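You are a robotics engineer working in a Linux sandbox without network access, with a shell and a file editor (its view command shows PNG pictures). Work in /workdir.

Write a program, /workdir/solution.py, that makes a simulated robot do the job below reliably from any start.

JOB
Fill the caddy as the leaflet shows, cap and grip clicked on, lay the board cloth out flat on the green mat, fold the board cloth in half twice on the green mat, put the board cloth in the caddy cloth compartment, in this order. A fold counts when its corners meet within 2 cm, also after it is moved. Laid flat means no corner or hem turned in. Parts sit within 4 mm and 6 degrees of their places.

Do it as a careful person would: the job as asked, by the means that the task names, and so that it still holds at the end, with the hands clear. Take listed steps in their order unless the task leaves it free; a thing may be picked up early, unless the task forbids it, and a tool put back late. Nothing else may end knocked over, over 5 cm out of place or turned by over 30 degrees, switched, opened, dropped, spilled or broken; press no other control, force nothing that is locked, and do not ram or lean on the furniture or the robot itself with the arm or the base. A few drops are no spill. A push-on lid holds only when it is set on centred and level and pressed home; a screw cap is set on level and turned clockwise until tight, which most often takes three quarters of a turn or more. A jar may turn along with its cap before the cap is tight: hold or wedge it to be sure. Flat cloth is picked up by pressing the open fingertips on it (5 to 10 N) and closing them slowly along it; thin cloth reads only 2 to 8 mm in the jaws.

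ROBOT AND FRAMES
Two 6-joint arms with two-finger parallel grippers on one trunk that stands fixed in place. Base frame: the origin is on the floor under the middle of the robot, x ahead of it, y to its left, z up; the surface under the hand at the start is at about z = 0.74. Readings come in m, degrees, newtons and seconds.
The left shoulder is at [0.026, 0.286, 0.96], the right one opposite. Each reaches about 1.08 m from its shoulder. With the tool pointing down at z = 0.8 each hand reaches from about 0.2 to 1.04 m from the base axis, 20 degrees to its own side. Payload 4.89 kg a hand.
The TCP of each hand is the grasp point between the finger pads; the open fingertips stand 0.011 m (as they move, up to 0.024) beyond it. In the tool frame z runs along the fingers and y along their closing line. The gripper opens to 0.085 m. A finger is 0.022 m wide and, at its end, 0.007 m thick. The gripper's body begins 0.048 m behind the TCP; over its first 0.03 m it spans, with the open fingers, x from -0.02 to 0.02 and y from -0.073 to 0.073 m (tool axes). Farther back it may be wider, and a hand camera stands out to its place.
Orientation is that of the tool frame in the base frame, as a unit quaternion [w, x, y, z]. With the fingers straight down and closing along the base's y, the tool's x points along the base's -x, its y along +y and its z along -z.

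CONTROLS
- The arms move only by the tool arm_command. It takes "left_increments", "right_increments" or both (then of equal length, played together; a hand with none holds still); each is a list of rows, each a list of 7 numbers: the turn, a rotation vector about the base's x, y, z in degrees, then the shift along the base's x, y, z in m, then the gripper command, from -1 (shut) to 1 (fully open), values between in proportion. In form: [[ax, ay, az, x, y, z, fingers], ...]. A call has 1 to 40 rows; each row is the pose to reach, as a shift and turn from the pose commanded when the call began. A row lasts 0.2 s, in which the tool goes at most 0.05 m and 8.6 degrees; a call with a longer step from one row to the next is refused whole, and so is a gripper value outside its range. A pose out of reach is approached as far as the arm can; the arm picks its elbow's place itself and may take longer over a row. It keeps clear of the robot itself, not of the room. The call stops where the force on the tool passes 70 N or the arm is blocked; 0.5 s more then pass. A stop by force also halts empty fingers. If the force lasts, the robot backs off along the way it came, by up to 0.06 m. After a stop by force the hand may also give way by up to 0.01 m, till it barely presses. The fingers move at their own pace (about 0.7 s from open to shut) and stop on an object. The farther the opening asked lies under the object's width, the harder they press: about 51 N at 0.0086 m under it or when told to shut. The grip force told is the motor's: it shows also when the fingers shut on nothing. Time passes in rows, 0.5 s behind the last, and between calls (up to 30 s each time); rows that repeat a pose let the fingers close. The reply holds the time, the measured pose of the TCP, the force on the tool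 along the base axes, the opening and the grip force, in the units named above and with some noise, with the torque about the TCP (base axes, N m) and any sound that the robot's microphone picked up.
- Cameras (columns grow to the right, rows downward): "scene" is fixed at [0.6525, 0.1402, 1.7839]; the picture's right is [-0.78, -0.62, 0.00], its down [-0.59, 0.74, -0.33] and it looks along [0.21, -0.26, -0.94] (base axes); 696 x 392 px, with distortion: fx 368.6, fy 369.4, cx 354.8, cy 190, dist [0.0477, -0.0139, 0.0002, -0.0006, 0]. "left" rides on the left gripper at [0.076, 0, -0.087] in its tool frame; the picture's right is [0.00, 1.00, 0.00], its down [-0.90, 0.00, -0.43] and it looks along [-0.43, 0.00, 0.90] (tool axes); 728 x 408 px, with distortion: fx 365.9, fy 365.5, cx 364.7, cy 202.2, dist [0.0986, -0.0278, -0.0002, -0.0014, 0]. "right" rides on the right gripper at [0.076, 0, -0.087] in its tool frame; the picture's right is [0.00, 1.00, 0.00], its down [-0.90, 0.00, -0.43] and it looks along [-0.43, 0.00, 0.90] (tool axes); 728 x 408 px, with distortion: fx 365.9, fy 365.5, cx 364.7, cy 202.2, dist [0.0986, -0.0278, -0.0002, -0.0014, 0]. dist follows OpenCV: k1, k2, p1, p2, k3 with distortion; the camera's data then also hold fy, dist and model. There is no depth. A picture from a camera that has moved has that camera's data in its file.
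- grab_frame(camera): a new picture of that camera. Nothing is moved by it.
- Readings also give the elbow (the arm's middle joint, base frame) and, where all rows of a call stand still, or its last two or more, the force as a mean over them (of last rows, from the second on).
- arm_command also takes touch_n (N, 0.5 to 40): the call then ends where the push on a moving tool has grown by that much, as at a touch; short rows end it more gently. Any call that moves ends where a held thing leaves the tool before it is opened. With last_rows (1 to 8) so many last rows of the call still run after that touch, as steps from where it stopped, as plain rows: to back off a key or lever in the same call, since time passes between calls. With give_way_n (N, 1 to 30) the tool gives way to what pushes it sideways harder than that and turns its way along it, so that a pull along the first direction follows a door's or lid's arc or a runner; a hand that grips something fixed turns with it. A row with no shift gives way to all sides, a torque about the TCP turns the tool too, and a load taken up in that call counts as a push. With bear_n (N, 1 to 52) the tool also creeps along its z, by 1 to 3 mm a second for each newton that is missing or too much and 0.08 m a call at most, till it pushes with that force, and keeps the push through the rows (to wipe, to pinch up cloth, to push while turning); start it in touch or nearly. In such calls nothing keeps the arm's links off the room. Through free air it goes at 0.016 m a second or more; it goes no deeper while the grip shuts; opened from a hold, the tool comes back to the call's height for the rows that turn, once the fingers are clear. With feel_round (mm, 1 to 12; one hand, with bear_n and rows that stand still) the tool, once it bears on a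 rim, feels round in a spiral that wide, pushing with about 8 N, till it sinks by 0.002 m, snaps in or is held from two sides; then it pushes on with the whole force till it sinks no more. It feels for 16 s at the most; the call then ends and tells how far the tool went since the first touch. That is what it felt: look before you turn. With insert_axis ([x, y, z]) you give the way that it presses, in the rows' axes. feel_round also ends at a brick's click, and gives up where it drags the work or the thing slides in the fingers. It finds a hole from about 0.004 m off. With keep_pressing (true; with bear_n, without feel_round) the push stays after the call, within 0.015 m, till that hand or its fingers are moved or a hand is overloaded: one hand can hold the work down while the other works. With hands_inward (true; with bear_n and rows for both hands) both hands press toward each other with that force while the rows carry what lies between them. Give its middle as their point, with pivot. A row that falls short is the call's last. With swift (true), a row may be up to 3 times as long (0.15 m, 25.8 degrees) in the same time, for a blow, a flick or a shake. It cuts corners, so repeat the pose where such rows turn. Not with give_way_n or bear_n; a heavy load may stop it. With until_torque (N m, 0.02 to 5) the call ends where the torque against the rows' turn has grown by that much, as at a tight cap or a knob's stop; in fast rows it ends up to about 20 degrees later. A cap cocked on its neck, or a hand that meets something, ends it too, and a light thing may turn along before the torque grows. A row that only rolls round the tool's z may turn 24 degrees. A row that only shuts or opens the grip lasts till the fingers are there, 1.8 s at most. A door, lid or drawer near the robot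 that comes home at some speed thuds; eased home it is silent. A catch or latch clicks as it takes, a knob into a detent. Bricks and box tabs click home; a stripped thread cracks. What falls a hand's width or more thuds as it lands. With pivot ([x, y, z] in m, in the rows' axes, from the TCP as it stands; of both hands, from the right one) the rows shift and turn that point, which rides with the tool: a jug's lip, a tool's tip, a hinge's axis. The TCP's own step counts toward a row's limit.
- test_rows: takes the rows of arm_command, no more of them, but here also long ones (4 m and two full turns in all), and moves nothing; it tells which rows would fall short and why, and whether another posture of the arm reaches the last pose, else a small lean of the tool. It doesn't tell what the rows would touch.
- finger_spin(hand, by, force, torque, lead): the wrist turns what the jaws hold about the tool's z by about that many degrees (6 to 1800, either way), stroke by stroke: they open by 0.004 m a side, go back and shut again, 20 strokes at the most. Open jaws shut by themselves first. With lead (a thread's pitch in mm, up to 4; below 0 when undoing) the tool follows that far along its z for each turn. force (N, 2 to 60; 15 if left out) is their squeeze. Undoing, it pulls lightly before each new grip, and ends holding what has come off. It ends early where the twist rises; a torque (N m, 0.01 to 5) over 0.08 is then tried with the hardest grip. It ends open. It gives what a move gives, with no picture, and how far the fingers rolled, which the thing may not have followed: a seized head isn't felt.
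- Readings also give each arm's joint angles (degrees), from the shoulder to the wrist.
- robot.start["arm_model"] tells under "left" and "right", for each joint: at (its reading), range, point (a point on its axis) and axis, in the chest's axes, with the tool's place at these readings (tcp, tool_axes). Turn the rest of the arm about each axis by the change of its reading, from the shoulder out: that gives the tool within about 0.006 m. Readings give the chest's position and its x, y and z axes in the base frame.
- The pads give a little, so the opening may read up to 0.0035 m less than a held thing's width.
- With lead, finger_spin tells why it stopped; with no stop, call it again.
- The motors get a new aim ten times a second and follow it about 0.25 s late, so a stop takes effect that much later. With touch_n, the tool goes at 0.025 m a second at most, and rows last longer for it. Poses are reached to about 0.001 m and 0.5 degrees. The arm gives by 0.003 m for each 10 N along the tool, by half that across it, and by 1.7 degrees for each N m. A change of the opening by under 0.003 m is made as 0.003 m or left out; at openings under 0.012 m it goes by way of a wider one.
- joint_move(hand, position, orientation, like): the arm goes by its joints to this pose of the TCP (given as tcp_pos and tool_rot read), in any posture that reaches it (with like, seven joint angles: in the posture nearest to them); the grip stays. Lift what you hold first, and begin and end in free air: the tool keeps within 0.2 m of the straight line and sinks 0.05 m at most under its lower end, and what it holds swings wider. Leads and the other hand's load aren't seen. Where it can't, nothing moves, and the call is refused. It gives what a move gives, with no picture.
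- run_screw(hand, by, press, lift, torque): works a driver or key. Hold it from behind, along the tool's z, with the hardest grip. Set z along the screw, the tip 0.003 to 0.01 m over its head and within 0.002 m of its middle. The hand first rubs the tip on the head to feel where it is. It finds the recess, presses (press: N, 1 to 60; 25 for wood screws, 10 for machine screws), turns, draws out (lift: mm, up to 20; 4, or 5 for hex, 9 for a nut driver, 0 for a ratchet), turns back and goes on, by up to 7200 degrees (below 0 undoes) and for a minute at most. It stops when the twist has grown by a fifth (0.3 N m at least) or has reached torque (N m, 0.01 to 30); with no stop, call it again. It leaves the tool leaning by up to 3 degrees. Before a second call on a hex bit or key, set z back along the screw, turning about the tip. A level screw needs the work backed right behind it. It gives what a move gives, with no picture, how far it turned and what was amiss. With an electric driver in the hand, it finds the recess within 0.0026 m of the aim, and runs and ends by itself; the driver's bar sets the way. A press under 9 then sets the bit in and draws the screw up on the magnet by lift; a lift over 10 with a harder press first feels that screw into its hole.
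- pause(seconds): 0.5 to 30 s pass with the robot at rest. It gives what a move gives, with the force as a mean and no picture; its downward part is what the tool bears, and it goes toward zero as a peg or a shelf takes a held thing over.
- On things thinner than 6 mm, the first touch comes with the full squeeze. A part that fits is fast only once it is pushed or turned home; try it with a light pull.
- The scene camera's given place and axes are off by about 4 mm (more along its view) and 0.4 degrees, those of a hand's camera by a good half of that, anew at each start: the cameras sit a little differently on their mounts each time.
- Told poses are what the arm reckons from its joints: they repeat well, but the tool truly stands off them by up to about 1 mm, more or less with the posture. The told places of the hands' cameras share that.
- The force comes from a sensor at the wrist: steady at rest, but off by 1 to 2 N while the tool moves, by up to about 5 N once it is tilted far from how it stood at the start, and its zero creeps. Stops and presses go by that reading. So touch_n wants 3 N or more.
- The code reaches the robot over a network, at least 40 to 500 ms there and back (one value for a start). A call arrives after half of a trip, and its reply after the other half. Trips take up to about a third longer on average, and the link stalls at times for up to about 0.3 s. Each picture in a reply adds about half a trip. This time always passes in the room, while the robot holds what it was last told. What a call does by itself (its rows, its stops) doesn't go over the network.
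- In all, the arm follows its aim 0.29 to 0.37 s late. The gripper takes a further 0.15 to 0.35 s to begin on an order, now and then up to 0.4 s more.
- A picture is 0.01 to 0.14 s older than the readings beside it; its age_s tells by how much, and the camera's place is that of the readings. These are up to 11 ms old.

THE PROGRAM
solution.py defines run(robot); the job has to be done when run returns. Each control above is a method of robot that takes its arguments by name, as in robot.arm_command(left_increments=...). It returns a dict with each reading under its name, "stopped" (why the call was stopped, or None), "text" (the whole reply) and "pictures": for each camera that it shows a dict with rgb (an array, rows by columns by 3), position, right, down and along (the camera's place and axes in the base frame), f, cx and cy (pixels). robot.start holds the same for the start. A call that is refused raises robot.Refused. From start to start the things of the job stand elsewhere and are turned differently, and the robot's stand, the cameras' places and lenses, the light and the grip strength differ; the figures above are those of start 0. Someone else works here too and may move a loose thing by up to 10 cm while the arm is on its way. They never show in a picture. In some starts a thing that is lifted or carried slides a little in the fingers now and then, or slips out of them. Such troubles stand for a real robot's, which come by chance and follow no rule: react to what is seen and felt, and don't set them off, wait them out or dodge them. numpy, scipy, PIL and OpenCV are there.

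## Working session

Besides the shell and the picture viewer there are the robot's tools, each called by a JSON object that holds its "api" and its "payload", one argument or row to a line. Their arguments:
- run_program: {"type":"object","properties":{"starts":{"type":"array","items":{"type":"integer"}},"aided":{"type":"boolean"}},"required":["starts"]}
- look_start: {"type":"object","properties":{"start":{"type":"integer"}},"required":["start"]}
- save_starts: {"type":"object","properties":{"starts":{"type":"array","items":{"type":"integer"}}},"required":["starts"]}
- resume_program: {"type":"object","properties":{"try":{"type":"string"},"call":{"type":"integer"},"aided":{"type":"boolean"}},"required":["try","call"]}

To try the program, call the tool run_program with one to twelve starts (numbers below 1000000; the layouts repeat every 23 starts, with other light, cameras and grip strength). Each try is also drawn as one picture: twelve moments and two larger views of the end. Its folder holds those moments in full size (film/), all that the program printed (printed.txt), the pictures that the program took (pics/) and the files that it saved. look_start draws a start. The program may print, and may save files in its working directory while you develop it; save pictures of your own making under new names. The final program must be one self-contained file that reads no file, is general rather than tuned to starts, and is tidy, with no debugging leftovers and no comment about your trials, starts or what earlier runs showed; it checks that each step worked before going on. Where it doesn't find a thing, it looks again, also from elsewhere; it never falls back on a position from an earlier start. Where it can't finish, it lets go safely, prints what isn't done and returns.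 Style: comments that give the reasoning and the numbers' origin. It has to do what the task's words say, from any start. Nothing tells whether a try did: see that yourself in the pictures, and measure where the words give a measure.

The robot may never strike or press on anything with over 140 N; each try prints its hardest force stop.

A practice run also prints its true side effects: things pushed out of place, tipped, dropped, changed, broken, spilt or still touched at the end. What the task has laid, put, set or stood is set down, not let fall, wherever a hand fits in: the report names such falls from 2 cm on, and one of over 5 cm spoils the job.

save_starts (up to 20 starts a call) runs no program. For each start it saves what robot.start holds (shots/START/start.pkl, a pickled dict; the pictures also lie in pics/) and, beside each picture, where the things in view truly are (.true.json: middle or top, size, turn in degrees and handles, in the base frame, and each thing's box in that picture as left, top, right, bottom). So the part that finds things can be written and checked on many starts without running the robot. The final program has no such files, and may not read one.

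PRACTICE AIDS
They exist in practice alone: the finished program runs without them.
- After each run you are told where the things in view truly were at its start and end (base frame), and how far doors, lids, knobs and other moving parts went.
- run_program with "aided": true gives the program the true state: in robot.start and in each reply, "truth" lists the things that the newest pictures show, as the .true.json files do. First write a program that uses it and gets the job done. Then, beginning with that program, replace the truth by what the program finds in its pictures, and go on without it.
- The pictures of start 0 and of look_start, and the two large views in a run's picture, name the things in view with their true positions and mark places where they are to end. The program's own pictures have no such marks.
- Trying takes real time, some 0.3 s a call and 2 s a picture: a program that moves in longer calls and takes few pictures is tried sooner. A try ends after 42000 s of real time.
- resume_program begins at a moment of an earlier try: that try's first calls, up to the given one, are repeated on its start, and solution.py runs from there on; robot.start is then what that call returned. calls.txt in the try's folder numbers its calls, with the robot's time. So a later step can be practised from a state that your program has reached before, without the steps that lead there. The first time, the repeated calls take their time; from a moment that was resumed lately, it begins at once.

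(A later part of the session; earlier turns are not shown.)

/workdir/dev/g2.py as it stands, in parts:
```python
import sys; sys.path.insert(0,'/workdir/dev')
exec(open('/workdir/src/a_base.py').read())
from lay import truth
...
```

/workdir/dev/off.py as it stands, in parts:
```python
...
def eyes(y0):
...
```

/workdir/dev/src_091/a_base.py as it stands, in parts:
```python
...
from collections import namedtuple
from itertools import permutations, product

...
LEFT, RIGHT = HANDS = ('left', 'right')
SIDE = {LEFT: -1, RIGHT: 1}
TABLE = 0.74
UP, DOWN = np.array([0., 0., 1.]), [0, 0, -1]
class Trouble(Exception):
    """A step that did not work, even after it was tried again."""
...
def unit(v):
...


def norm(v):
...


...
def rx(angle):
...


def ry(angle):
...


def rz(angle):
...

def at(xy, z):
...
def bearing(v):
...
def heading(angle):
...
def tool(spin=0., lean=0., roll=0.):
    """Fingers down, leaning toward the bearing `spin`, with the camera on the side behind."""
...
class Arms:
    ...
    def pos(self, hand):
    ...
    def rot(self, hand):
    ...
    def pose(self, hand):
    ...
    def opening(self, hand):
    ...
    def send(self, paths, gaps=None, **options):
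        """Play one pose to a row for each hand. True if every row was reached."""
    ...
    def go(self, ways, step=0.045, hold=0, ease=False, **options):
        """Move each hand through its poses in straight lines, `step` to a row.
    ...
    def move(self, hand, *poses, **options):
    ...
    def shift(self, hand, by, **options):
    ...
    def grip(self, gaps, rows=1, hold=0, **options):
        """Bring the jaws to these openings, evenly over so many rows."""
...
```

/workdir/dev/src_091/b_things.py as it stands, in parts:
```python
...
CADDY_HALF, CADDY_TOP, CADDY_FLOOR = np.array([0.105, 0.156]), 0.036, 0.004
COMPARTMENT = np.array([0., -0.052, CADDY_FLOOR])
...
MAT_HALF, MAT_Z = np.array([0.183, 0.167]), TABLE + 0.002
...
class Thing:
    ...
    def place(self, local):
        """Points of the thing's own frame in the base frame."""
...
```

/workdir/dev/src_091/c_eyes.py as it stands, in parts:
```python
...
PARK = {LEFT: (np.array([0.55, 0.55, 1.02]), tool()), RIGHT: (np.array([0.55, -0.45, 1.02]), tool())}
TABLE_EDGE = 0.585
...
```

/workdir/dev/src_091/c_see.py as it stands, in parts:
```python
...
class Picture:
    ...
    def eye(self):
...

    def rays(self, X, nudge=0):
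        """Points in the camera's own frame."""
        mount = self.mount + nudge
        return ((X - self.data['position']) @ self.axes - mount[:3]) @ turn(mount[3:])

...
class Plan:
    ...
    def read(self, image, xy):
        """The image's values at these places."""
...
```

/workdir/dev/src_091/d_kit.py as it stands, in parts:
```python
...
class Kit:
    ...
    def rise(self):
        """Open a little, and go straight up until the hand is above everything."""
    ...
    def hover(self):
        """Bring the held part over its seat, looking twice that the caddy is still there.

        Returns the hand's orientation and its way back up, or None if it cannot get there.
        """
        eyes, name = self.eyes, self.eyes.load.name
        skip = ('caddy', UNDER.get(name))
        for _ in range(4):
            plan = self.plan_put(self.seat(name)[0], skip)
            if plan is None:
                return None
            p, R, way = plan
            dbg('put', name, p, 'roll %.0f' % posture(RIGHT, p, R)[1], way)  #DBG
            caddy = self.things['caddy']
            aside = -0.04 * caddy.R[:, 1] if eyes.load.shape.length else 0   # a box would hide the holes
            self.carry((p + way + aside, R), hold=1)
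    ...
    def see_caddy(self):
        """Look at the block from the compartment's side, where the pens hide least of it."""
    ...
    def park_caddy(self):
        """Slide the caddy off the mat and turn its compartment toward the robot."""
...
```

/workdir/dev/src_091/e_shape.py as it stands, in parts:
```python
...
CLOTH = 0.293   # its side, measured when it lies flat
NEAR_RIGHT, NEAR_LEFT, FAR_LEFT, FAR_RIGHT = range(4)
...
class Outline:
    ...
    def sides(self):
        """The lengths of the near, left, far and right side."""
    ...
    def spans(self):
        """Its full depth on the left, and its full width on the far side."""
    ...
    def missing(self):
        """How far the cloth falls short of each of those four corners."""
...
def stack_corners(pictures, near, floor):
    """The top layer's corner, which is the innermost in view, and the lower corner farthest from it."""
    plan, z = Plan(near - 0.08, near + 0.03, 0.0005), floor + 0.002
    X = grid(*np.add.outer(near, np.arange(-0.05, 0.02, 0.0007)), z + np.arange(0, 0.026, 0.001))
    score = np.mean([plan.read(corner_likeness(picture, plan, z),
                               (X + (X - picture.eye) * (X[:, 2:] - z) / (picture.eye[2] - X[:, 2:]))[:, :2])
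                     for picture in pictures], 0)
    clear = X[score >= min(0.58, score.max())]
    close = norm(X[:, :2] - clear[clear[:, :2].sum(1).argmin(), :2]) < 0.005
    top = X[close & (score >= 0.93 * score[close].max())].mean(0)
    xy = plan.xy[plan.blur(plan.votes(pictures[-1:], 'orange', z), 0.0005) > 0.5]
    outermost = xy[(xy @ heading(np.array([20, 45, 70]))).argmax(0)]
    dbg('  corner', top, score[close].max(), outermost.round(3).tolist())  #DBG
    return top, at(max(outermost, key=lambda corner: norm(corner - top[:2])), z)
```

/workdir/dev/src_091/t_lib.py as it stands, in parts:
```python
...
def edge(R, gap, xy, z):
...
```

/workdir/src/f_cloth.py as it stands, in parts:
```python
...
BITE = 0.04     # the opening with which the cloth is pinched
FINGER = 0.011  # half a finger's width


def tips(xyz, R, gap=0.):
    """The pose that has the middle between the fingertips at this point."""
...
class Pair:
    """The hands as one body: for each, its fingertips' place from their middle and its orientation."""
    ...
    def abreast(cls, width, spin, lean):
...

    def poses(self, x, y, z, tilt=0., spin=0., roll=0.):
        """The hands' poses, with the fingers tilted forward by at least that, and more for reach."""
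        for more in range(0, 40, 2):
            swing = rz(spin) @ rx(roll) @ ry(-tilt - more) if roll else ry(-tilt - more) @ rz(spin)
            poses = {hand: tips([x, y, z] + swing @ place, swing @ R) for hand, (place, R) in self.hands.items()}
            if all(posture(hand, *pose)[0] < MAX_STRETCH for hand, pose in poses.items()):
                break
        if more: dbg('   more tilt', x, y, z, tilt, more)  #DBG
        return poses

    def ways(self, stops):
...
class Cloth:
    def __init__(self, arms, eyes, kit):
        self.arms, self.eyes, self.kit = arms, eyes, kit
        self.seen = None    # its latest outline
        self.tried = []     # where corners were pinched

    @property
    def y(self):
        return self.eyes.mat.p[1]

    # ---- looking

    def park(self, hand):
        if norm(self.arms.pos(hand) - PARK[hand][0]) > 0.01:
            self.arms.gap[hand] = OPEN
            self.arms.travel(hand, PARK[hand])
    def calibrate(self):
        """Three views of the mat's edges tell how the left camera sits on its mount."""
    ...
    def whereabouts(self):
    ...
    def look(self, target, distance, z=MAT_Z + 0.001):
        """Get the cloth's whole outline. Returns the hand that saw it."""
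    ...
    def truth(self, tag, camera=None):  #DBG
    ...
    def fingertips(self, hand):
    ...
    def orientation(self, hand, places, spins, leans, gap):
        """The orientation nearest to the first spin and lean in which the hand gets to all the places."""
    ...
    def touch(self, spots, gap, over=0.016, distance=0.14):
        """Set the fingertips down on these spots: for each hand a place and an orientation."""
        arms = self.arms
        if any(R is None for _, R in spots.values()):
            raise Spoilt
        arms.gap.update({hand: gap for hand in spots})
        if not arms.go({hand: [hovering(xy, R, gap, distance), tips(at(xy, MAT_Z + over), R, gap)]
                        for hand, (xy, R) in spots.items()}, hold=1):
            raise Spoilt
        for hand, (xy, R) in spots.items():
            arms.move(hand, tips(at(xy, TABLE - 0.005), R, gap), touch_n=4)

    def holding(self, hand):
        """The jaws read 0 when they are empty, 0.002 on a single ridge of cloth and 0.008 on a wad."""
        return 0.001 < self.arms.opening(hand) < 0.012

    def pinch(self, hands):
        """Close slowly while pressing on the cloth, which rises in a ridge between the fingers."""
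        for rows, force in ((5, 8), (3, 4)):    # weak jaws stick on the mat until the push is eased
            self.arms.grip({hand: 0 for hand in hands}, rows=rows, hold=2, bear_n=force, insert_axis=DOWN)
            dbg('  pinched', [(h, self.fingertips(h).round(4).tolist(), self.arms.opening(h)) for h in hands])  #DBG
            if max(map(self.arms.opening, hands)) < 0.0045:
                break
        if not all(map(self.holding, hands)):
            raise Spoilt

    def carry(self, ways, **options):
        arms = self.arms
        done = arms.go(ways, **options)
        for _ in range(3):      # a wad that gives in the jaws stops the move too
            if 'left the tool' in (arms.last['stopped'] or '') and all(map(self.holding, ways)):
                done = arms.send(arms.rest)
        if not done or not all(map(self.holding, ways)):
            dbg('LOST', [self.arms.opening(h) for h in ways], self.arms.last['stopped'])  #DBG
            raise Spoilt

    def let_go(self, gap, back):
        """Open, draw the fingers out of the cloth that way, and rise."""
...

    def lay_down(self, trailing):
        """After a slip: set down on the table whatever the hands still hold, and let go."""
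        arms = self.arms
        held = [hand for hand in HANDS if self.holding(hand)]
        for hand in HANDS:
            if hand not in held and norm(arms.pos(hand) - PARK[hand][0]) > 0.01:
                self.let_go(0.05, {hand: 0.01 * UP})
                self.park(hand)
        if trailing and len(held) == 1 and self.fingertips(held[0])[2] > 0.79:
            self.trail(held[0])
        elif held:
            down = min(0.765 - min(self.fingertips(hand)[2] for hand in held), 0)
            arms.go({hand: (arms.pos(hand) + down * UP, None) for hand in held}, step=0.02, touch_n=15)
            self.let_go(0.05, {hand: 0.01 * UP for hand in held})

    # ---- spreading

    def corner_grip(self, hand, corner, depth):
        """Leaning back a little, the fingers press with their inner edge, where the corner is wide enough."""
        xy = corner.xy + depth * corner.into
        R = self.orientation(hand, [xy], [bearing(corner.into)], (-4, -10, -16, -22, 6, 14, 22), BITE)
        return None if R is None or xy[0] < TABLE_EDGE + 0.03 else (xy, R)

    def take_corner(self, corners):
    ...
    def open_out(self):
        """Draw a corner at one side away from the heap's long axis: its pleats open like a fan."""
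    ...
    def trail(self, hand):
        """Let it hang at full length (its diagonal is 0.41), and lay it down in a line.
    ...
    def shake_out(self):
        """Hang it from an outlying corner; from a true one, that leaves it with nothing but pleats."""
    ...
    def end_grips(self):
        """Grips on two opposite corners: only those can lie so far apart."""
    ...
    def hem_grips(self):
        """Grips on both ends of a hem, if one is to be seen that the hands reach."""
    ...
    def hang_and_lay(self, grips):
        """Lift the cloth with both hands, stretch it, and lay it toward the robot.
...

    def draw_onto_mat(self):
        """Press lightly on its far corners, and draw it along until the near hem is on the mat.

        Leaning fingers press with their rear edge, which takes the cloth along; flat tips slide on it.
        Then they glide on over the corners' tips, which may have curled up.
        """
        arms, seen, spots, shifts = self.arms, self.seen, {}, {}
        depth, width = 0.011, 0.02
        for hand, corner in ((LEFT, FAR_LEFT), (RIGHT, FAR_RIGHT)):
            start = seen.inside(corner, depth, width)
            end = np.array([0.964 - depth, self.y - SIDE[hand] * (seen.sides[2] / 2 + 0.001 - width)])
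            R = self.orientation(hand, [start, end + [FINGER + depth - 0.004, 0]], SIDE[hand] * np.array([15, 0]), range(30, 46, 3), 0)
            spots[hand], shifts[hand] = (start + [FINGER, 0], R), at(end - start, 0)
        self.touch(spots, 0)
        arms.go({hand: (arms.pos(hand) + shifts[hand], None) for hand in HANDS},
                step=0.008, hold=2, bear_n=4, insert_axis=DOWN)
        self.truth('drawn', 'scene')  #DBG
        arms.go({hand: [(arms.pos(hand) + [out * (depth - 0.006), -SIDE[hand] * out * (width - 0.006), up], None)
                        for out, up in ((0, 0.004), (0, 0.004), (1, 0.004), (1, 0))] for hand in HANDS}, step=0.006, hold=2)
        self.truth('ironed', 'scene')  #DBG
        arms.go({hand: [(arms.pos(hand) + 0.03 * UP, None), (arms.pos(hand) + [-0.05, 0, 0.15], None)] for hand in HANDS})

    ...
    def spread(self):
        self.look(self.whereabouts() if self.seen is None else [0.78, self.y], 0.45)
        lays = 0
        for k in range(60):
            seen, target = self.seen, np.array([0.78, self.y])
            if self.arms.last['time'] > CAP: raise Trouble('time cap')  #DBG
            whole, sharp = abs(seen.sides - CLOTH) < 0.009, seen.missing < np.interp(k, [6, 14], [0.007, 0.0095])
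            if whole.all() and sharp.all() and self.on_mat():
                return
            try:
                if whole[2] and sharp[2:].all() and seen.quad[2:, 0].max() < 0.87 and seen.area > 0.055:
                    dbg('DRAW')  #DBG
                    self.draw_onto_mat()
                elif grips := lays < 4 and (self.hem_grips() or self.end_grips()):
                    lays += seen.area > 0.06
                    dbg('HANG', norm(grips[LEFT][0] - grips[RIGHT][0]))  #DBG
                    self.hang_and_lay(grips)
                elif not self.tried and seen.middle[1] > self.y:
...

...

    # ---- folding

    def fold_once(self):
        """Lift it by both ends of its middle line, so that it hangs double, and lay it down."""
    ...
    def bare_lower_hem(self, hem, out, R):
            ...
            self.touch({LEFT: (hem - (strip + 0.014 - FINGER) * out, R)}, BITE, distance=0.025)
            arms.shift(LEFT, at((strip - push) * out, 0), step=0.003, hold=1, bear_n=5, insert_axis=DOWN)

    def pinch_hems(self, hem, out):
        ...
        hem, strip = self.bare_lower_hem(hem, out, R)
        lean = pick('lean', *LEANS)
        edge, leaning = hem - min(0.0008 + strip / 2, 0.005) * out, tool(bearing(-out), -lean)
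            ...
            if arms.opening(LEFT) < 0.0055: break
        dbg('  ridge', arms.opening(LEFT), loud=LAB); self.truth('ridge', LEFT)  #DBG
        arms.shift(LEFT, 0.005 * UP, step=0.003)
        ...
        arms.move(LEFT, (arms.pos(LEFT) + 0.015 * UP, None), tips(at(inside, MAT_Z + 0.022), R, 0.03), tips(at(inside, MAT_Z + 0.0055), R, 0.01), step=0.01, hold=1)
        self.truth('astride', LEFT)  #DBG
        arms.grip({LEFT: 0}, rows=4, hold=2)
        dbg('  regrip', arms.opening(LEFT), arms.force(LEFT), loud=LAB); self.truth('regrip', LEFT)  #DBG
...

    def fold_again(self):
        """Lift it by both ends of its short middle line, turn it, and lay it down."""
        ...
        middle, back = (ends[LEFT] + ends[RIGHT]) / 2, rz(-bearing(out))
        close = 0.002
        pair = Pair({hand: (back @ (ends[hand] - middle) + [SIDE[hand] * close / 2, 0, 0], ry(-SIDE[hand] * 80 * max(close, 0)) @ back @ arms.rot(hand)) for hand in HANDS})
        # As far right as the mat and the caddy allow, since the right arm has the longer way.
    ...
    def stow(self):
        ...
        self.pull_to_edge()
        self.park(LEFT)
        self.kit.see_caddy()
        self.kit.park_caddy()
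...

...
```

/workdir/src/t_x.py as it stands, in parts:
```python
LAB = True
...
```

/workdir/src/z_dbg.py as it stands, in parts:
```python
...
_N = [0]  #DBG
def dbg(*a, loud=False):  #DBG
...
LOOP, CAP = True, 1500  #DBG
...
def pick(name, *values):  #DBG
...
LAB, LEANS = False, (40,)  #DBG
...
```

```bash
cd /workdir; cp -r src dev/src_093; python3 - <<'EOF'
p='src/f_cloth.py'; s=open(p).read()
def rep(a,b,n=1):
    global s
    assert s.count(a)>=1,a
    if n==1: assert s.count(a)==1,a
    s=s.replace(a,b)
def span(a,b,new):
    global s
    i=s.index(a); j=s.index(b,i) if b else len(s); s=s[:i]+new+s[j:]
rep('def poses(self, x, y, z, tilt=0., spin=0., roll=0.):','def poses(self, x, y, z, tilt=0., spin=0., slant=np.eye(3)):')
rep('swing = rz(spin) @ rx(roll) @ ry(-tilt - more) if roll else ry(-tilt - more) @ rz(spin)','swing = slant @ ry(-tilt - more) @ rz(spin)')
rep('''        self.tried = []     # where corners were pinched
''','''        self.tried = []     # where corners were pinched
        self.zero = 0.      # what the force sensors read just before the fingers touched down
''')
rep('''                        for hand, (xy, R) in spots.items()}, hold=1):
            raise Spoilt
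''','''                        for hand, (xy, R) in spots.items()}, hold=3):
            raise Spoilt
        self.zero = float(np.clip(max(arms.force(hand)[2] for hand in spots), -2, 3))
''')
rep('''    def holding(self, hand):''','''    def pressing(self, force):
        return dict(bear_n=force + self.zero, insert_axis=DOWN)

    def holding(self, hand):''')
span('    def pinch(self, hands):','    def carry(','''    def pinch(self, hands, thickness=0.0045):
        """Close slowly while pressing on the cloth, which rises in a ridge between the fingers."""
        for rows, force in ((5, 8), (3, 4)):    # weak jaws stick on the mat until the push is eased
            self.arms.grip({hand: 0 for hand in hands}, rows=rows, hold=2, **self.pressing(force))
            dbg('  pinched', [(h, self.fingertips(h).round(4).tolist(), self.arms.opening(h)) for h in hands])  #DBG
            if max(map(self.arms.opening, hands)) < thickness:
                break
        if not all(map(self.holding, hands)):
            raise Spoilt

''')
span('    def lay_down(self, trailing):','    # ---- spreading','''    def rise(self, *hands):
        self.arms.go({hand: [(self.arms.pos(hand) + by, None) for by in ([0, 0, 0.04], [-0.02, 0, 0.13])] for hand in hands})

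    def settle(self):
        """After a mishap: lay on the table whatever the hands still hold, and let go."""
        arms = self.arms
        held = [hand for hand in HANDS if self.holding(hand)]
        keeper = [hand for hand in held if self.fingertips(hand)[2] > 0.765][:1]
        for hand in HANDS:
            if hand not in keeper and norm(arms.pos(hand) - PARK[hand][0]) > 0.01:
                self.let_go(0.03, {hand: 0.01 * UP})
                self.park(hand)
        try:
            for hand in keeper:
                self.trail(hand)
        except Spoilt:      # that hand lost it too
            self.let_go(0.03, {hand: 0.01 * UP for hand in keeper})

''')
span('    def draw_onto_mat(self):','    # ---- folding','''    def draw_onto_mat(self, force):
        """Press lightly on its far corners, and draw it along until the near hem is on the mat.

        Leaning fingers press with their rear edge, which takes the cloth along; flat tips slide on it.
        Then they glide on over the corners' tips, which may have curled up.
        """
        arms, seen, spots, shifts = self.arms, self.seen, {}, {}
        depth, width = 0.011, 0.02
        for hand, corner in ((LEFT, FAR_LEFT), (RIGHT, FAR_RIGHT)):
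            start = seen.inside(corner, depth, width)
            end = np.array([0.964 - depth, self.y - SIDE[hand] * (seen.sides[2] / 2 + 0.001 - width)])
            R = self.orientation(hand, [start, end + [FINGER + depth - 0.004, 0]], SIDE[hand] * np.array([15, 0]), range(30, 46, 3), 0)
            spots[hand], shifts[hand] = (start + [FINGER, 0], R), at(end - start, 0)
        self.touch(spots, 0)
        arms.go({hand: [(arms.pos(hand) + share * shifts[hand], None) for share in (0, 0, 1)] for hand in HANDS},
                step=0.008, hold=2, **self.pressing(force))
        self.truth('drawn', 'scene')  #DBG
        arms.go({hand: [(arms.pos(hand) + [out * (depth - 0.006), -SIDE[hand] * out * (width - 0.006), up], None)
                        for out, up in ((0, 0.0045), (0, 0.0045), (1, 0.0045), (1, 0))] for hand in HANDS}, step=0.006, hold=2)
        self.rise(*HANDS)

    def iron(self, corner):
        """Flatten a kinked corner: drawn inward, a tip that is bent down unrolls; then it is pressed."""
        arms, quad = self.arms, self.seen.quad
        hand, other = (LEFT, RIGHT) if corner in (NEAR_LEFT, FAR_LEFT) else (RIGHT, LEFT)
        out = unit(quad[corner] - quad.mean(0))
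        xy = quad[corner] - 0.024 * out + [FINGER, 0]
        self.park(other)
        self.touch({hand: (xy, self.orientation(hand, [xy + 0.015 * out], [0], range(30, 46, 3), 0))}, 0, over=0.025)
        arms.move(hand, *[(arms.pos(hand) + at(by * out, up), None) for by, up in (
            (-0.008, 0), (-0.008, 0.004), (-0.008, 0.004), (0.006, 0.004), (0.006, 0), (0.006, 0), (0.013, 0))], step=0.004, hold=2)
        self.rise(hand)

    def on_mat(self):
        return self.eyes.on_mat(np.c_[self.seen.quad, np.full(4, MAT_Z)], 0).all()

    def spread(self):
        self.look(self.whereabouts() if self.seen is None else [0.78, self.y], 0.45)
        lays, force, ironed = 0, 3, False
        for k in range(60):
            seen, target = self.seen, np.array([0.78, self.y])
            if self.arms.last['time'] > CAP: raise Trouble('time cap')  #DBG
            whole, sharp = abs(seen.sides - CLOTH) < 0.009, seen.missing < np.interp(k, [6, 14], [0.007, 0.0095])
            # The near corners will be hidden by the first fold, which turns a kinked one in.
            sharp[:2] = seen.missing[:2] < (np.interp(k, [20, 40], [0.0065, 0.0095]) if ironed else 0.0042)
            lies_open = whole.all() and self.on_mat()
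            if lies_open and sharp.all():
                return
            try:
                if lies_open and not ironed and seen.missing.max() < 0.013:
                    ironed = True
                    dbg('IRON', np.flatnonzero(~sharp))  #DBG
                    for corner in np.flatnonzero(~sharp):
                        self.iron(corner)
                elif whole[2] and sharp[2:].all() and seen.quad[2:, 0].max() < 0.87 and seen.area > 0.055:
                    dbg('DRAW')  #DBG
                    force, ironed = min(force + 2, 9), False    # the fingers may have slid on it the time before
                    self.draw_onto_mat(force)
                elif grips := lays < 4 and (self.hem_grips() or self.end_grips()):
                    lays += 1 if seen.area > 0.06 else 0.5
                    dbg('HANG', norm(grips[LEFT][0] - grips[RIGHT][0]))  #DBG
                    self.hang_and_lay(grips)
                elif not self.tried and seen.middle[1] > self.y:
                    target = seen.middle
                    target = self.open_out()
                else:
                    lays, target = 0, seen.middle
                    target = self.shake_out()
            except Spoilt:
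                dbg('spoilt')  #DBG
                self.settle()
            self.look(target, 0.52)
        raise Trouble('the cloth does not lie flat')

''')
rep("elif grips := lays < 4 and","elif grips := lays < 5 and")
span("        lean = pick('lean', *LEANS)","        dbg('  ridge'",'''        edge, leaning = hem - min(0.0008 + strip / 2, 0.005) * out, tool(bearing(-out), -40)
        xy, z = edge + FINGER * heading(40)[0] * out, FINGER * heading(40)[1]
        arms.move(LEFT, tips(at(xy, MAT_Z + z + 0.008), leaning, BITE), hold=1)
        arms.move(LEFT, tips(at(xy, TABLE + z - 0.005), leaning, BITE), touch_n=4)
        self.pinch([LEFT], 0.0055)
''')
rep("step=0.003, hold=1, bear_n=5, insert_axis=DOWN)","step=0.003, hold=1, **self.pressing(5))")
rep("        self.truth('astride', LEFT)  #DBG\n","")
span("        close = 0.002\n",None,'''        pair = Pair({hand: (back @ (ends[hand] - middle) + [SIDE[hand] * 0.001, 0, 0], back @ arms.rot(hand)) for hand in HANDS})
        # Hanging level, the lowest layer's corner would meet the mat tip first and be turned under.
        # Held aslant, the closed side lands first and leads the hems into lying down.
        end, stops = np.array([0.685, self.y + 0.06]), []
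        for ahead, z, tilt, lying in [(0.205, 0.92, 20, 0), (0.2, 0.885, 20, 0), (0.14, 0.848, 20, 12),
                                      (0.085, 0.817, 30, 32), (0.033, 0.777, 40, 68), (0, 0.76, 45, 90)]:
            stops.append((*(end + ahead * heading(-SLANT)), z, tilt, 90, rz(-SLANT) @ ry(-lying) @ rx(SLANT) @ ry(lying)))
        self.carry(pair.poses(*middle[:2], 0.9, 0, bearing(out)), step=0.02, hold=2)
        self.carry(pair.ways([(*(middle[:2] + share * (stops[0][:2] - middle[:2])), 0.9 + 0.02 * share, 15 * share, (90 - SLANT) * share)
                              for share in (0.25, 0.5, 0.75, 1)] + stops[:1]), hold=3)
        self.truth('turned', LEFT)  #DBG
        self.carry(pair.ways(stops[1:]), step=0.015, hold=1)
        self.truth('laid', LEFT)  #DBG
        self.let_go(0.025, {hand: 0.04 * unit([-1, 0, 1]) for hand in HANDS})
        self.neaten(end + [0.06, 0], MAT_Z, 1, 0.014, 'FOLD2')
        if not self.on_mat():
            raise Spoilt

    def inspect(self, target, floor, way, tag):
        """The hand that looked, the folded cloth's top corner, the outermost one, and how far any two are apart.

        `way` is 1 if they are on the far side, and -1 if on the near one.
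        """
        hand, mirror = self.look(target, 0.3, floor + 0.004), np.array([way, 1, 1])
        seen = self.seen
        d = self.truth(tag)  #DBG
        if seen.area > 0.0255 or (abs(seen.sides - 0.148) > 0.025).any():
            dbg(tag, 'gross')  #DBG
            raise Spoilt
        # From beyond the corner the camera looks into the gaps between the layers.
        corner = at(seen.quad[FAR_LEFT if way > 0 else NEAR_LEFT], TABLE)
        pictures = [self.eyes.look(hand, corner + [way * beyond, beyond, 0], 90 + 45 * way, 0.3).mirrored(mirror)
                    for beyond in (0.03, 0.12)]
        top, outer = stack_corners(pictures, (corner * mirror)[:2], floor)
        # The bottom corner is hidden. What the other layers leave of the cloth's length tells where it is.
        depth, width = seen.spans(way)
        short = max(outer[:, 0].max() - top[0], 0)
        hidden = [2 * depth - short - (CLOTH - 0.002), max(2 * width - (CLOTH + 0.004), 0), 0.004]
        apart = max(norm(outer - top).max(), norm(hidden))
        dbg('VIEW', _N[0] - 1, hand, floor, corner)  #DBG
        dbg(tag, '%.0f' % self.arms.last['time'], 'est %.0f' % (1000 * apart), ((top - outer.max(0)) * 1000).round().astype(int), (1000 * np.array([depth, width])).round().astype(int), 'true %.0f' % (1000 * d[-1]) if d else '', loud=LAB)  #DBG
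        return hand, top * mirror, outer.max(0) * mirror, apart

    def neaten(self, target, floor, way, slack, tag):
        """Stroke the top layer outward till it is short by no more than `slack`, and check the fold."""
        arms = self.arms
        for strokes in range(4):
            hand, top, outer, apart = self.inspect(target, floor, way, tag)
            short = np.maximum((outer - top)[:2] * [way, 1], 0)
            if norm(short) < slack or strokes == 3:
                break
            stroke = unit(short) * min(norm(short), 0.014) * [way, 1]   # it springs back by 4 mm
            self.touch({hand: (top[:2] + [FINGER - 0.025 * way, -0.025], tool(0, 20))}, 0, over=0.03, distance=0.1)
            arms.move(hand, arms.pose(hand), (arms.pos(hand) + at(stroke, 0), None), step=0.003, hold=2, **self.pressing(3.5))
            self.rise(hand)
        if apart > self.tolerance:
            raise Spoilt

    # ---- stowing

    def pull_to_edge(self):
        """Pull the folded cloth by its spine until that stands out over the table's edge.

        One finger of each hand holds the stack down, while the other sweeps the spine up against it.
        That catches the layers unevenly: it is good for pulling, but lifted so they would shift.
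        """
        arms, quad = self.arms, self.seen.quad
        spin, tilt, inside, gap = bearing(quad[NEAR_LEFT] - quad[NEAR_RIGHT]) - 90, 7, 0.022, 0.032
        pair, ahead = Pair.abreast(0.118, 90, 8), at(heading(spin), 0)
        middle, swing = at(quad[:2].mean(0) - [0, 0.004], MAT_Z) + (inside - gap / 2) * ahead, rz(spin) @ ry(-tilt)
        arms.go(Pair.abreast(0.22, 90, 15).poses(*middle[:2], 0.93))
        self.touch({hand: (middle + swing @ place, swing @ R) for hand, (place, R) in pair.hands.items()}, gap, over=0.02)
        shares = np.minimum(np.arange(1, 10) / 7, 1)
        arms.send({hand: [(arms.pos(hand) + (gap / 2 + 0.004) * share * ahead, arms.rot(hand)) for share in shares] for hand in HANDS},
                  {hand: gap * (1 - shares) for hand in HANDS}, **self.pressing(4))
        dbg('  scooped', [arms.opening(h) for h in HANDS], loud=LAB); self.truth('scooped', LEFT)  #DBG
        x, y, z = np.mean([self.fingertips(hand) for hand in HANDS], 0)
        if all(map(self.holding, HANDS)):
            arms.go(pair.ways([(x, y, z + 0.004, tilt, spin), (TABLE_EDGE - 0.011, y, z + 0.002, tilt)]), step=0.012, hold=1)
        arms.send({hand: [(arms.pos(hand) - [0.003 * share, 0, 0], arms.rot(hand)) for share in shares] for hand in HANDS},
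                  {hand: BITE * shares for hand in HANDS})
        target = [self.fingertips(LEFT)[0] + 0.055, y]
        self.rise(*HANDS)
        self.neaten(target, MAT_Z, 1, 0.008, 'edge')

    def take_spine(self, pair):
        """Come at the overhanging spine from behind, raise it on the lower fingers, and close on all four layers."""
        arms, x, y = self.arms, TABLE_EDGE - 0.005, self.seen.quad[:2, 1].mean() - 0.005
        arms.gap.update({LEFT: 0.05, RIGHT: 0.05})
        arms.go(Pair.abreast(0.22, 90, 11).poses(0.56, y, 0.95, 40))
        arms.go(pair.ways([(0.53, y, 0.8, 65), (0.53, y, 0.745, 65), (x, y, 0.743, 65)]), step=0.025, hold=1)
        arms.grip({LEFT: 0.013, RIGHT: 0.013}, rows=4, hold=1)
        arms.go(pair.poses(x + 0.006, y, 0.756, 60), step=0.01, hold=1)
        arms.grip({LEFT: 0, RIGHT: 0}, rows=5, hold=2)
        self.truth('faces', LEFT)  #DBG
        dbg('  faces', [arms.opening(h) for h in HANDS], [arms.force(h) for h in HANDS])  #DBG
        if not all(map(self.holding, HANDS)):
            raise Spoilt
        self.carry(pair.ways([(0.59, y, 0.78, 35), (0.63, y, 0.85, 30), (0.68, y, 0.92, 20)]), step=0.02, hold=2)

    def stow(self):
        """Lift the folded cloth by its spine, and draw it over the caddy's near wall into the compartment.

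        That way its corners trail; lowered from above, they would be turned under on the slippery floor.
        """
        self.park(LEFT)
        for _ in range(4):
            self.pull_to_edge()
            if self.seen.quad[:2, 0].max() < TABLE_EDGE - 0.01:
                break
        else:
            raise Spoilt
        self.park(LEFT)
        self.kit.see_caddy()
        self.kit.park_caddy()
        self.park(RIGHT)
        pair = Pair.abreast(0.118, 90, 11)
        self.take_spine(pair)
        x, y = self.eyes.things['caddy'].place(COMPARTMENT)[:2] - [0, 0.003]
        wall = x - 0.099
        self.carry(pair.poses(wall + 0.03, y, 0.93, 10), step=0.03, hold=2, ease=True)
        self.truth('over', LEFT)  #DBG
        self.carry(pair.ways([(wall + ahead, y, z, tilt) for ahead, z, tilt in [
            (-0.05, 0.93, 10), (-0.05, 0.88, 5), (-0.045, 0.8, 0), (0.015, 0.792, -15), (0.055, 0.76, -12),
            (0.105, 0.757, -2), (0.152, 0.757, 6)]]), step=0.013, hold=1)
        self.truth('dragged', LEFT)  #DBG
        # The far fingers stroke the spine down as they leave.
        self.arms.grip({LEFT: 0.018, RIGHT: 0.018}, rows=2)
        self.arms.go(pair.poses(wall + 0.172, y, 0.757, 12), step=0.006, hold=1)
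        self.rise(*HANDS)
        self.neaten([x, y], TABLE + CADDY_FLOOR, -1, 0.011, 'STOWED')

    def put_away(self):
        self.calibrate()
        for k in range(30):
            self.tolerance = 0.024
            self.spread()
            dbg('FLAT %.0f' % self.arms.last['time'])  #DBG
            try:
                self.fold_once()
                self.fold_again()
                self.stow()
                dbg('ACCEPTED')  #DBG
                if LOOP: continue  #DBG
                return
            except Spoilt:
                dbg('SPOILT')  #DBG
                self.settle()
        raise Trouble('the cloth is not folded and stowed')
''')
rep("        self.park(LEFT)\n        for _ in range(4):","        for _ in range(4):")
rep("FINGER = 0.011  # half a finger's width\n","FINGER = 0.011  # half a finger's width\nSLANT = 31\n")
open(p,'w').write(s)

p='src/e_shape.py'; s=open(p).read()
span('    @property\n    def spans(self):','    @property\n    def missing','''    def spans(self, way):
        """Its full depth on the left, and its full width on the far side (`way` 1) or the near one (-1)."""
        spine = self.quad[[NEAR_LEFT, NEAR_RIGHT] if way > 0 else [FAR_LEFT, FAR_RIGHT]]
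        x, y = ((self.xy - self.middle) @ rz(bearing(spine[0] - spine[1]) - 90)[:2, :2]).T
        return np.ptp(x[y > 0.02]), np.ptp(y[way * x > 0])

''')
rep("and the lower corner farthest from it.","and the outermost points of the lower ones.")
rep("    return top, at(max(outermost, key=lambda corner: norm(corner - top[:2])), z)","    return top, np.c_[outermost, [z] * 3]")
open(p,'w').write(s)

p='src/c_see.py'; s=open(p).read()
rep('''    def rays(self, X, nudge=0):''','''    def mirrored(self, signs):
        """The same picture, as if of a room whose axes were turned over by these signs."""
        other = copy(self)
        other.data, other.axes = dict(self.data, position=signs * self.data['position']), signs[:, None] * self.axes
        return other

    def rays(self, X, nudge=0):''')
open(p,'w').write(s)
p='src/a_base.py'; s=open(p).read()
rep("from itertools","from copy import copy\nfrom itertools")
open(p,'w').write(s)
EOF
grep -v "  pic\|TRUE" runs/093_start122/log.txt | cut -c1-170 | head -60; sed -n 225,400p src/d_kit.py
```

```text
first mat [0.8336 0.1058 0.742 ] 0.0096 0.9079 [0.831 0.103]
  search caddy ['0.71/21.2', '0.70/21.2', '0.70/21.2', '0.06/28.4'] [ 0.8516 -0.1716  0.741 ] 1.0000
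  search grip ['1.00/3.4'] [ 0.8169 -0.4141  0.74  ] 1.0000
  search blue pen ['1.00/2.0', '0.12/2.8', '0.11/2.7', '0.09/3.3'] [ 0.945  -0.3357  0.745 ] 1.0000
  search red pen ['1.00/3.0', '0.13/2.0', '0.13/2.9', '0.12/1.8'] [ 0.9452 -0.4739  0.745 ] 1.0000
  search green pen ['1.00/2.0', '0.14/2.3', '0.12/2.9', '0.10/2.8'] [ 0.945  -0.3818  0.745 ] 1.0000
  search pad ['0.98/2.5', '0.08/2.2'] [ 0.6665 -0.3831  0.74  ] 1.0000
  search bottle ['0.78/0.9', '0.22/1.4', '0.14/3.0', '0.14/2.8'] [ 0.7591 -0.5561  0.74  ] 1.0000
  search black pen ['1.00/3.0', '0.43/4.0', '0.36/3.0', '0.36/3.9'] [ 0.9452 -0.4277  0.745 ] 1.0000
  search cap ['1.00/3.0', '0.55/3.0', '0.27/2.0', '0.24/2.0'] [ 0.872  -0.5009  0.74  ] 1.0000
take pad [ 0.6665 -0.3831  0.74  ] lean 0 roll -34 [0.   0.   0.15] 0.0305 True
  check pad match 1.00 views 1.00 [ 1.  -0.3  0. ] 0.0
    audit pad err [ 0.4 -0.4  0.5] tilt 0 yaw 0.4 
  check pad match 1.00 views 1.00 [ 0.  -0.3  0. ] 0.0
    audit pad err [ 0.4 -0.6  0.5] tilt 0 yaw 0.4 
  at [-0.0003  0.0004 -0.0001] [-0.1  0.1  0.5]
  held 0.0468 34.5000 [0.06 0.02 0.58] [-0.0004  0.0005  0.0001]
put pad [ 0.7704 -0.2005  0.8002] roll -98 [0.    0.    0.118]
  load pad match 1.00 views 0.42 [0.  0.2 0.6]
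    inhand pad err [ 0.5 -0.8 -0.3] tilt 1 yaw 0.2 
  check caddy match 1.00 views 8.00 [ 0.1  0.2 -0. ] -0.1
    audit caddy err [ 0.5 -0.1  1. ] tilt 0 yaw 0.0 
  check caddy match 1.00 views 4.37 [-0.   0.2 -0. ] 0.1
    audit caddy err [0.5 0.1 1. ] tilt 0 yaw 0.1 
  touch pad [ 0.0004  0.0005 -0.0009] [ 0.6 -0.1  0.5]
  check pad match 0.60 views 1.00 [1.  1.3 0. ] -0.0
    audit pad err [-0.5 -0.9  1.5] tilt 0 yaw 0.1 
NOT IN PLACE pad
  search pad ['0.87/3.0', '0.86/3.0', '0.83/3.0', '0.81/3.0'] [ 0.771  -0.1988  0.7842] 0.9421
  search pad ['0.67/5.0', '0.34/5.0', '0.18/2.4'] [ 0.7705 -0.1994  0.7869] 0.9428
    audit pad err [-0.6  4.4 15.7] tilt 0 yaw 1.7 BAD
   found pad [ 0.7705 -0.1994  0.7869] 0.9428
take pad [ 0.7705 -0.1994  0.7869] lean 19 roll 76 [0.     0.     0.1196] 0.0184 True
  check pad match 0.86 views 1.00 [0.4 0.  0. ] -2.8
    audit pad err [ 0.1  4.4 15.7] tilt 0 yaw -1.2 BAD
  check pad match 0.76 views 1.00 [-1.7  0.8  0. ] -1.4
    audit pad err [-1.5  5.3 15.7] tilt 0 yaw -2.6 BAD
  at [-0.0002 -0.0003 -0.0004] [0.1 0.9 0. ]
  held 0.0399 0.1000 [0.13 0.83 0.14] [-0.0002 -0.0003 -0.0004]
SLIPPED pad 111.3000 [ 0.7696 -0.1895  0.813 ]
  search pad ['0.88/3.0', '0.87/3.0', '0.83/3.0', '0.83/3.0'] [ 0.7709 -0.1985  0.7856] 0.9281
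  search pad ['0.68/5.0', '0.36/5.0', '0.05/1.2'] [ 0.7705 -0.1992  0.7884] 0.9288
    audit pad err [-0.5  5.  17.1] tilt 0 yaw 1.1 BAD
   found pad [ 0.7705 -0.1992  0.7884] 0.9288
take pad [ 0.7705 -0.1992  0.7884] lean 22 roll 75 [0.   0.   0.12] 0.0194 True
  check pad match 0.93 views 1.00 [0.8 0.2 0. ] -1.1
    audit pad err [ 0.4  5.2 17.1] tilt 0 yaw 0.0 BAD
  check pad match 0.73 views 1.00 [0.9 0.4 0. ] 3.5
    audit pad err [ 1.   5.6 17.1] tilt 0 yaw 3.5 BAD
  at [-0.0001  0.0002 -0.0001] [-0.4  1.1  0. ]
  held 0.0399 0.0000 [-0.32  1.   -0.03] [-0.0001  0.0002  0.    ]
SLIPPED pad 151.2000 [ 0.7717 -0.188   0.8146]
  search pad ['0.96/3.0', '0.90/3.0', '0.90/3.0', '0.87/3.0'] [ 0.7708 -0.2013  0.7858] 0.9226
  search pad ['0.84/5.0', '0.33/5.0', '0.20/1.4'] [ 0.7706 -0.2021  0.7873] 0.9226
    audit pad err [-0.2 -6.6 15.9] tilt 0 yaw -0.7 BAD
   found pad [ 0.7706 -0.2021  0.7873] 0.9226
take pad [ 0.7706 -0.2021  0.7873] lean 23 roll -90 [0.     0.     0.1222] 0.0178 True
  check pad match 0.80 views 1.00 [0.  1.2 0. ] -1.6
    audit pad err [-0.3 -5.4 15.9] tilt 0 yaw -2.2 BAD
  check pad match 0.73 views 1.00 [ 1.  -0.9 -0. ] -1.5
            return None
        return P[found[0]], R[found[0]], found[1]

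    def let_go(self, way):
        arms = self.arms
        arms.grip({RIGHT: self.eyes.load.shape.width + 0.01}, hold=1)
        self.eyes.load = None
        p = arms.pos(RIGHT)
        arms.move(RIGHT, (p + 0.015 * UP, None), (p + way, None), step=0.03, hold=1)

    def free_spot(self, name):
        spots = grid(np.arange(0.66, 0.87, 0.02), self.eyes.mat.p[1] - np.arange(0.2, 0.8, 0.02), [TABLE])
        balls = self.eyes.obstacles(name)
        free = (norm(spots[:, None, :2] - balls[:, :2]) - balls[:, 3]).min(1)
        caddy = self.things['caddy']
        free[(abs((spots - caddy.p) @ caddy.R)[:, :2] < CADDY_HALF).all(1)] = 0
        free[self.eyes.on_mat(spots, 0.07)] = 0
        return spots[np.argmax(np.minimum(free, 0.13) - 0.05 * norm(spots - [0.78, -0.4, TABLE]))]

    def set_down(self):
        """Put the held part on a free spot nearby, to take it again more squarely.

        If the hand cannot stand it up, it lays it down with its top toward the robot, or to one side.
        """
        load = self.eyes.load
        name, spot, half = load.name, self.free_spot(load.name), load.shape.height / 2
        goals = [Thing(name, spot, rz(load.out_of(*self.arms.pose(RIGHT)).yaw))]
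        if not load.shape.length:
            goals += [Thing(name, spot + load.shape.width / 2 * UP - half * R[:, 2], R)
                      for R in rz([180, 135, -135, 90, -90]) @ ry(90)]
        for goal in goals:
            if plan := self.plan_put(goal):
                break
        else:
            raise Trouble(f'there is no room to set the {name} down')
        p, R, way = plan
        self.carry((p + way, R))
        self.carry((p + 0.03 * UP, R), step=0.035)
        self.carry((p - 0.01 * UP, R), touch_n=3)
        dbg('  set down', load.name, goal.p, goal.R[:, 2], self.arms.pos(RIGHT) - p)  #DBG
        self.let_go(way)
        self.things[name] = goal

    def seat(self, name):
        """Where a part belongs, and how deep it sinks on its way there."""
        caddy = self.things['caddy']
        level = rz(caddy.yaw)
        if name in UNDER:
            under = next(thing for thing in caddy.carried() if thing.name == UNDER[name])
            height, depth = (0.0145, 0.009) if name == 'grip' else (0.091, 0.025)
            return Thing(name, under.p + height * UP, rz(under.yaw)), depth
        spot = (RECESS if name == 'pad' else BOTTLE_HOLE if name == 'bottle'
                else PEN_HOLES[self.eyes.dots.index(name)])
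        depth = CADDY_TOP - spot[2]
        return Thing(name, caddy.place(at(spot, CADDY_TOP)) - depth * UP, level, sunk=depth + 0.002), depth

    def press(self):
        """Bear straight down, harder and harder, until a snap is heard; it may take 45 N."""
        arms = self.arms
        for force in (20, 36, 52):
            if not self.snapped():
                arms.send({RIGHT: [arms.pose(RIGHT)] * 6}, bear_n=force, insert_axis=DOWN)
                dbg('  press', force, arms.pos(RIGHT), arms.force(RIGHT), arms.opening(RIGHT))  #DBG

    def snapped(self):
        """A part snaps as it goes home, and pops if it is pulled off again."""
        return self.arms.heard.rfind('snap') > self.arms.heard.rfind('pop')

    def press_on_top(self, name):
        """Press a part home with the shut fingertips, for want of a snap while it was held."""
        arms, part = self.arms, self.things[name]
        R = arms.rot(RIGHT)
        p = part.place([0, 0, part.shape.height]) - tip(0) * R[:, 2]
        self.travel((at(p, max(p[2] + 0.03, arms.pos(RIGHT)[2])), R), 0)
        arms.move(RIGHT, (p + 0.015 * UP, R))
        arms.move(RIGHT, (p - 0.006 * UP, R), touch_n=6)
        self.press()
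        arms.travel(RIGHT, (at(p, CLEAR_Z + 0.03), R))
        arms.grip({RIGHT: OPEN})

    def hover(self):
        """Bring the held part over its seat, looking twice that the caddy is still there.

        Returns the hand's orientation and its way back up, or None if it cannot get there.
        """
        eyes, name = self.eyes, self.eyes.load.name
        skip = ('caddy', UNDER.get(name))
        for _ in range(4):
            plan = self.plan_put(self.seat(name)[0], skip)
            if plan is None:
                return None
            p, R, way = plan
            dbg('put', name, p, 'roll %.0f' % posture(RIGHT, p, R)[1], way)  #DBG
            caddy = self.things['caddy']
            aside = -0.04 * caddy.R[:, 1] if eyes.load.shape.length else 0   # a box would hide the holes
            self.carry((p + way + aside, R), hold=1)
            picture = eyes.snap(RIGHT)
            self.check_load(picture)
            if not eyes.check('caddy', picture):
                eyes.find('caddy')
            elif norm(self.things['caddy'].p - caddy.p) < 0.006:
                # A second look from close by leaves the least of the camera's error.
                goal, depth = self.seat(name)
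                above = min((R for R in self.turned_like(goal, R)), key=lambda Q: norm(turn_of(Q @ R.T)))
                p, R = goal.p - above @ eyes.load.p, above
                self.carry((p + way, R), (p + (depth + 0.025) * UP, R), step=0.03, hold=1)
                if eyes.check('caddy', eyes.snap(RIGHT)) and norm(self.seat(name)[0].p - goal.p) < 0.004:
                    return R, way
                self.carry((p + way, R))
                eyes.find('caddy')
            dbg('MOVED caddy', loud=True)  #DBG
        raise Trouble('the caddy does not keep still')

    def insert(self):
        """Put the held part into its seat. False, with the part still held, if it has to be taken anew."""
        arms, name = self.arms, self.eyes.load.name
        over = self.hover()
        if over is None:
            return False
        (R, way), (goal, depth) = over, self.seat(name)
        p = goal.p - R @ self.eyes.load.p

        def high():
            return arms.pos(RIGHT)[2] - p[2]

        arms.heard = ''
        self.carry((p + (depth + 0.012) * UP, R), step=0.02)
        self.carry((p - 0.004 * UP, R), touch_n=4, hold=1)
        dbg('  touch', name, arms.pos(RIGHT) - p, arms.force(RIGHT))  #DBG
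        if name == 'pad':
            if high() > 0.0035:
                self.tap_round(p, R, high())
        elif high() > min(depth - 0.004, 0.007):    # it stands on a rim
            for width in (3, 7):
                arms.send({RIGHT: [arms.pose(RIGHT)] * 3}, bear_n=8, feel_round=width, insert_axis=DOWN)
                dbg('  felt', name, width, arms.pos(RIGHT) - p, arms.force(RIGHT), arms.opening(RIGHT), loud=width > 3)  #DBG
                if high() < (0.0075 if name in UNDER else 0.014):   # the rest it sinks when let go
                    break
            else:   # it has come askew in the jaws
                self.carry((arms.pos(RIGHT) + 0.02 * UP, R), (p + way, R), step=0.03)
                return False
        if name in UNDER:
            arms.grip({RIGHT: 0}, hold=1)   # the hardest grip, or the jaws slide down the part
            self.press()
            dbg('  CLICK', name, self.snapped(), arms.pos(RIGHT) - p, loud=not self.snapped())  #DBG
        else:
            arms.shift(RIGHT, arms.force(RIGHT) * 0.0003)   # the arm gives 0.3 mm a newton
        self.let_go(way)
        self.things[name] = goal
        return True

    def tap_round(self, p, R, high):
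        """Try the pad a little to each side until it sinks; felt round, it would drag the caddy.

        The recess is 5 mm deep and leaves it 1 to 1.2 mm a side.
        """
        sides = grid([0, -1, 1], [0, -1, 1])[[1, 2, 3, 6, 4, 5, 7, 8]]
        for side in [*(0.0015 * sides), *(0.003 * sides[:4]), (0, 0)]:
            q = p + self.things['caddy'].R @ at(side, 0)
            self.carry((at(self.arms.pos(RIGHT), p[2] + high + 0.003), R), (q + (high + 0.003) * UP, R))
            self.carry((q - 0.004 * UP, R), touch_n=4, hold=1)
            dbg('  tap', side, self.arms.pos(RIGHT) - p, loud=True)  #DBG
            if self.arms.pos(RIGHT)[2] - p[2] < high - 0.0025:
                break

    def turned_like(self, goal, R):
        """The hand's orientations near R that hold the load as its goal lies."""
        load = self.eyes.load
        return goal.R @ rz([0, 180]) @ load.R.T if load.shape.length else [R]

    def in_place(self, name):
        """Whether a part sits in its seat; from then on the caddy carries it."""
        part, goal, caddy = self.things[name], self.seat(name)[0], self.things['caddy']
        askew = abs(wrap(part.yaw - goal.yaw, 180)) if part.shape.length else 0
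        # All but the pad are held to a millimetre by their holes, if they are in them at all.
        if norm(part.p - goal.p) > (0.003 if name == 'pad' else 0.007) or part.R[2, 2] < np.cos(np.radians(5)) or askew > 5:
```

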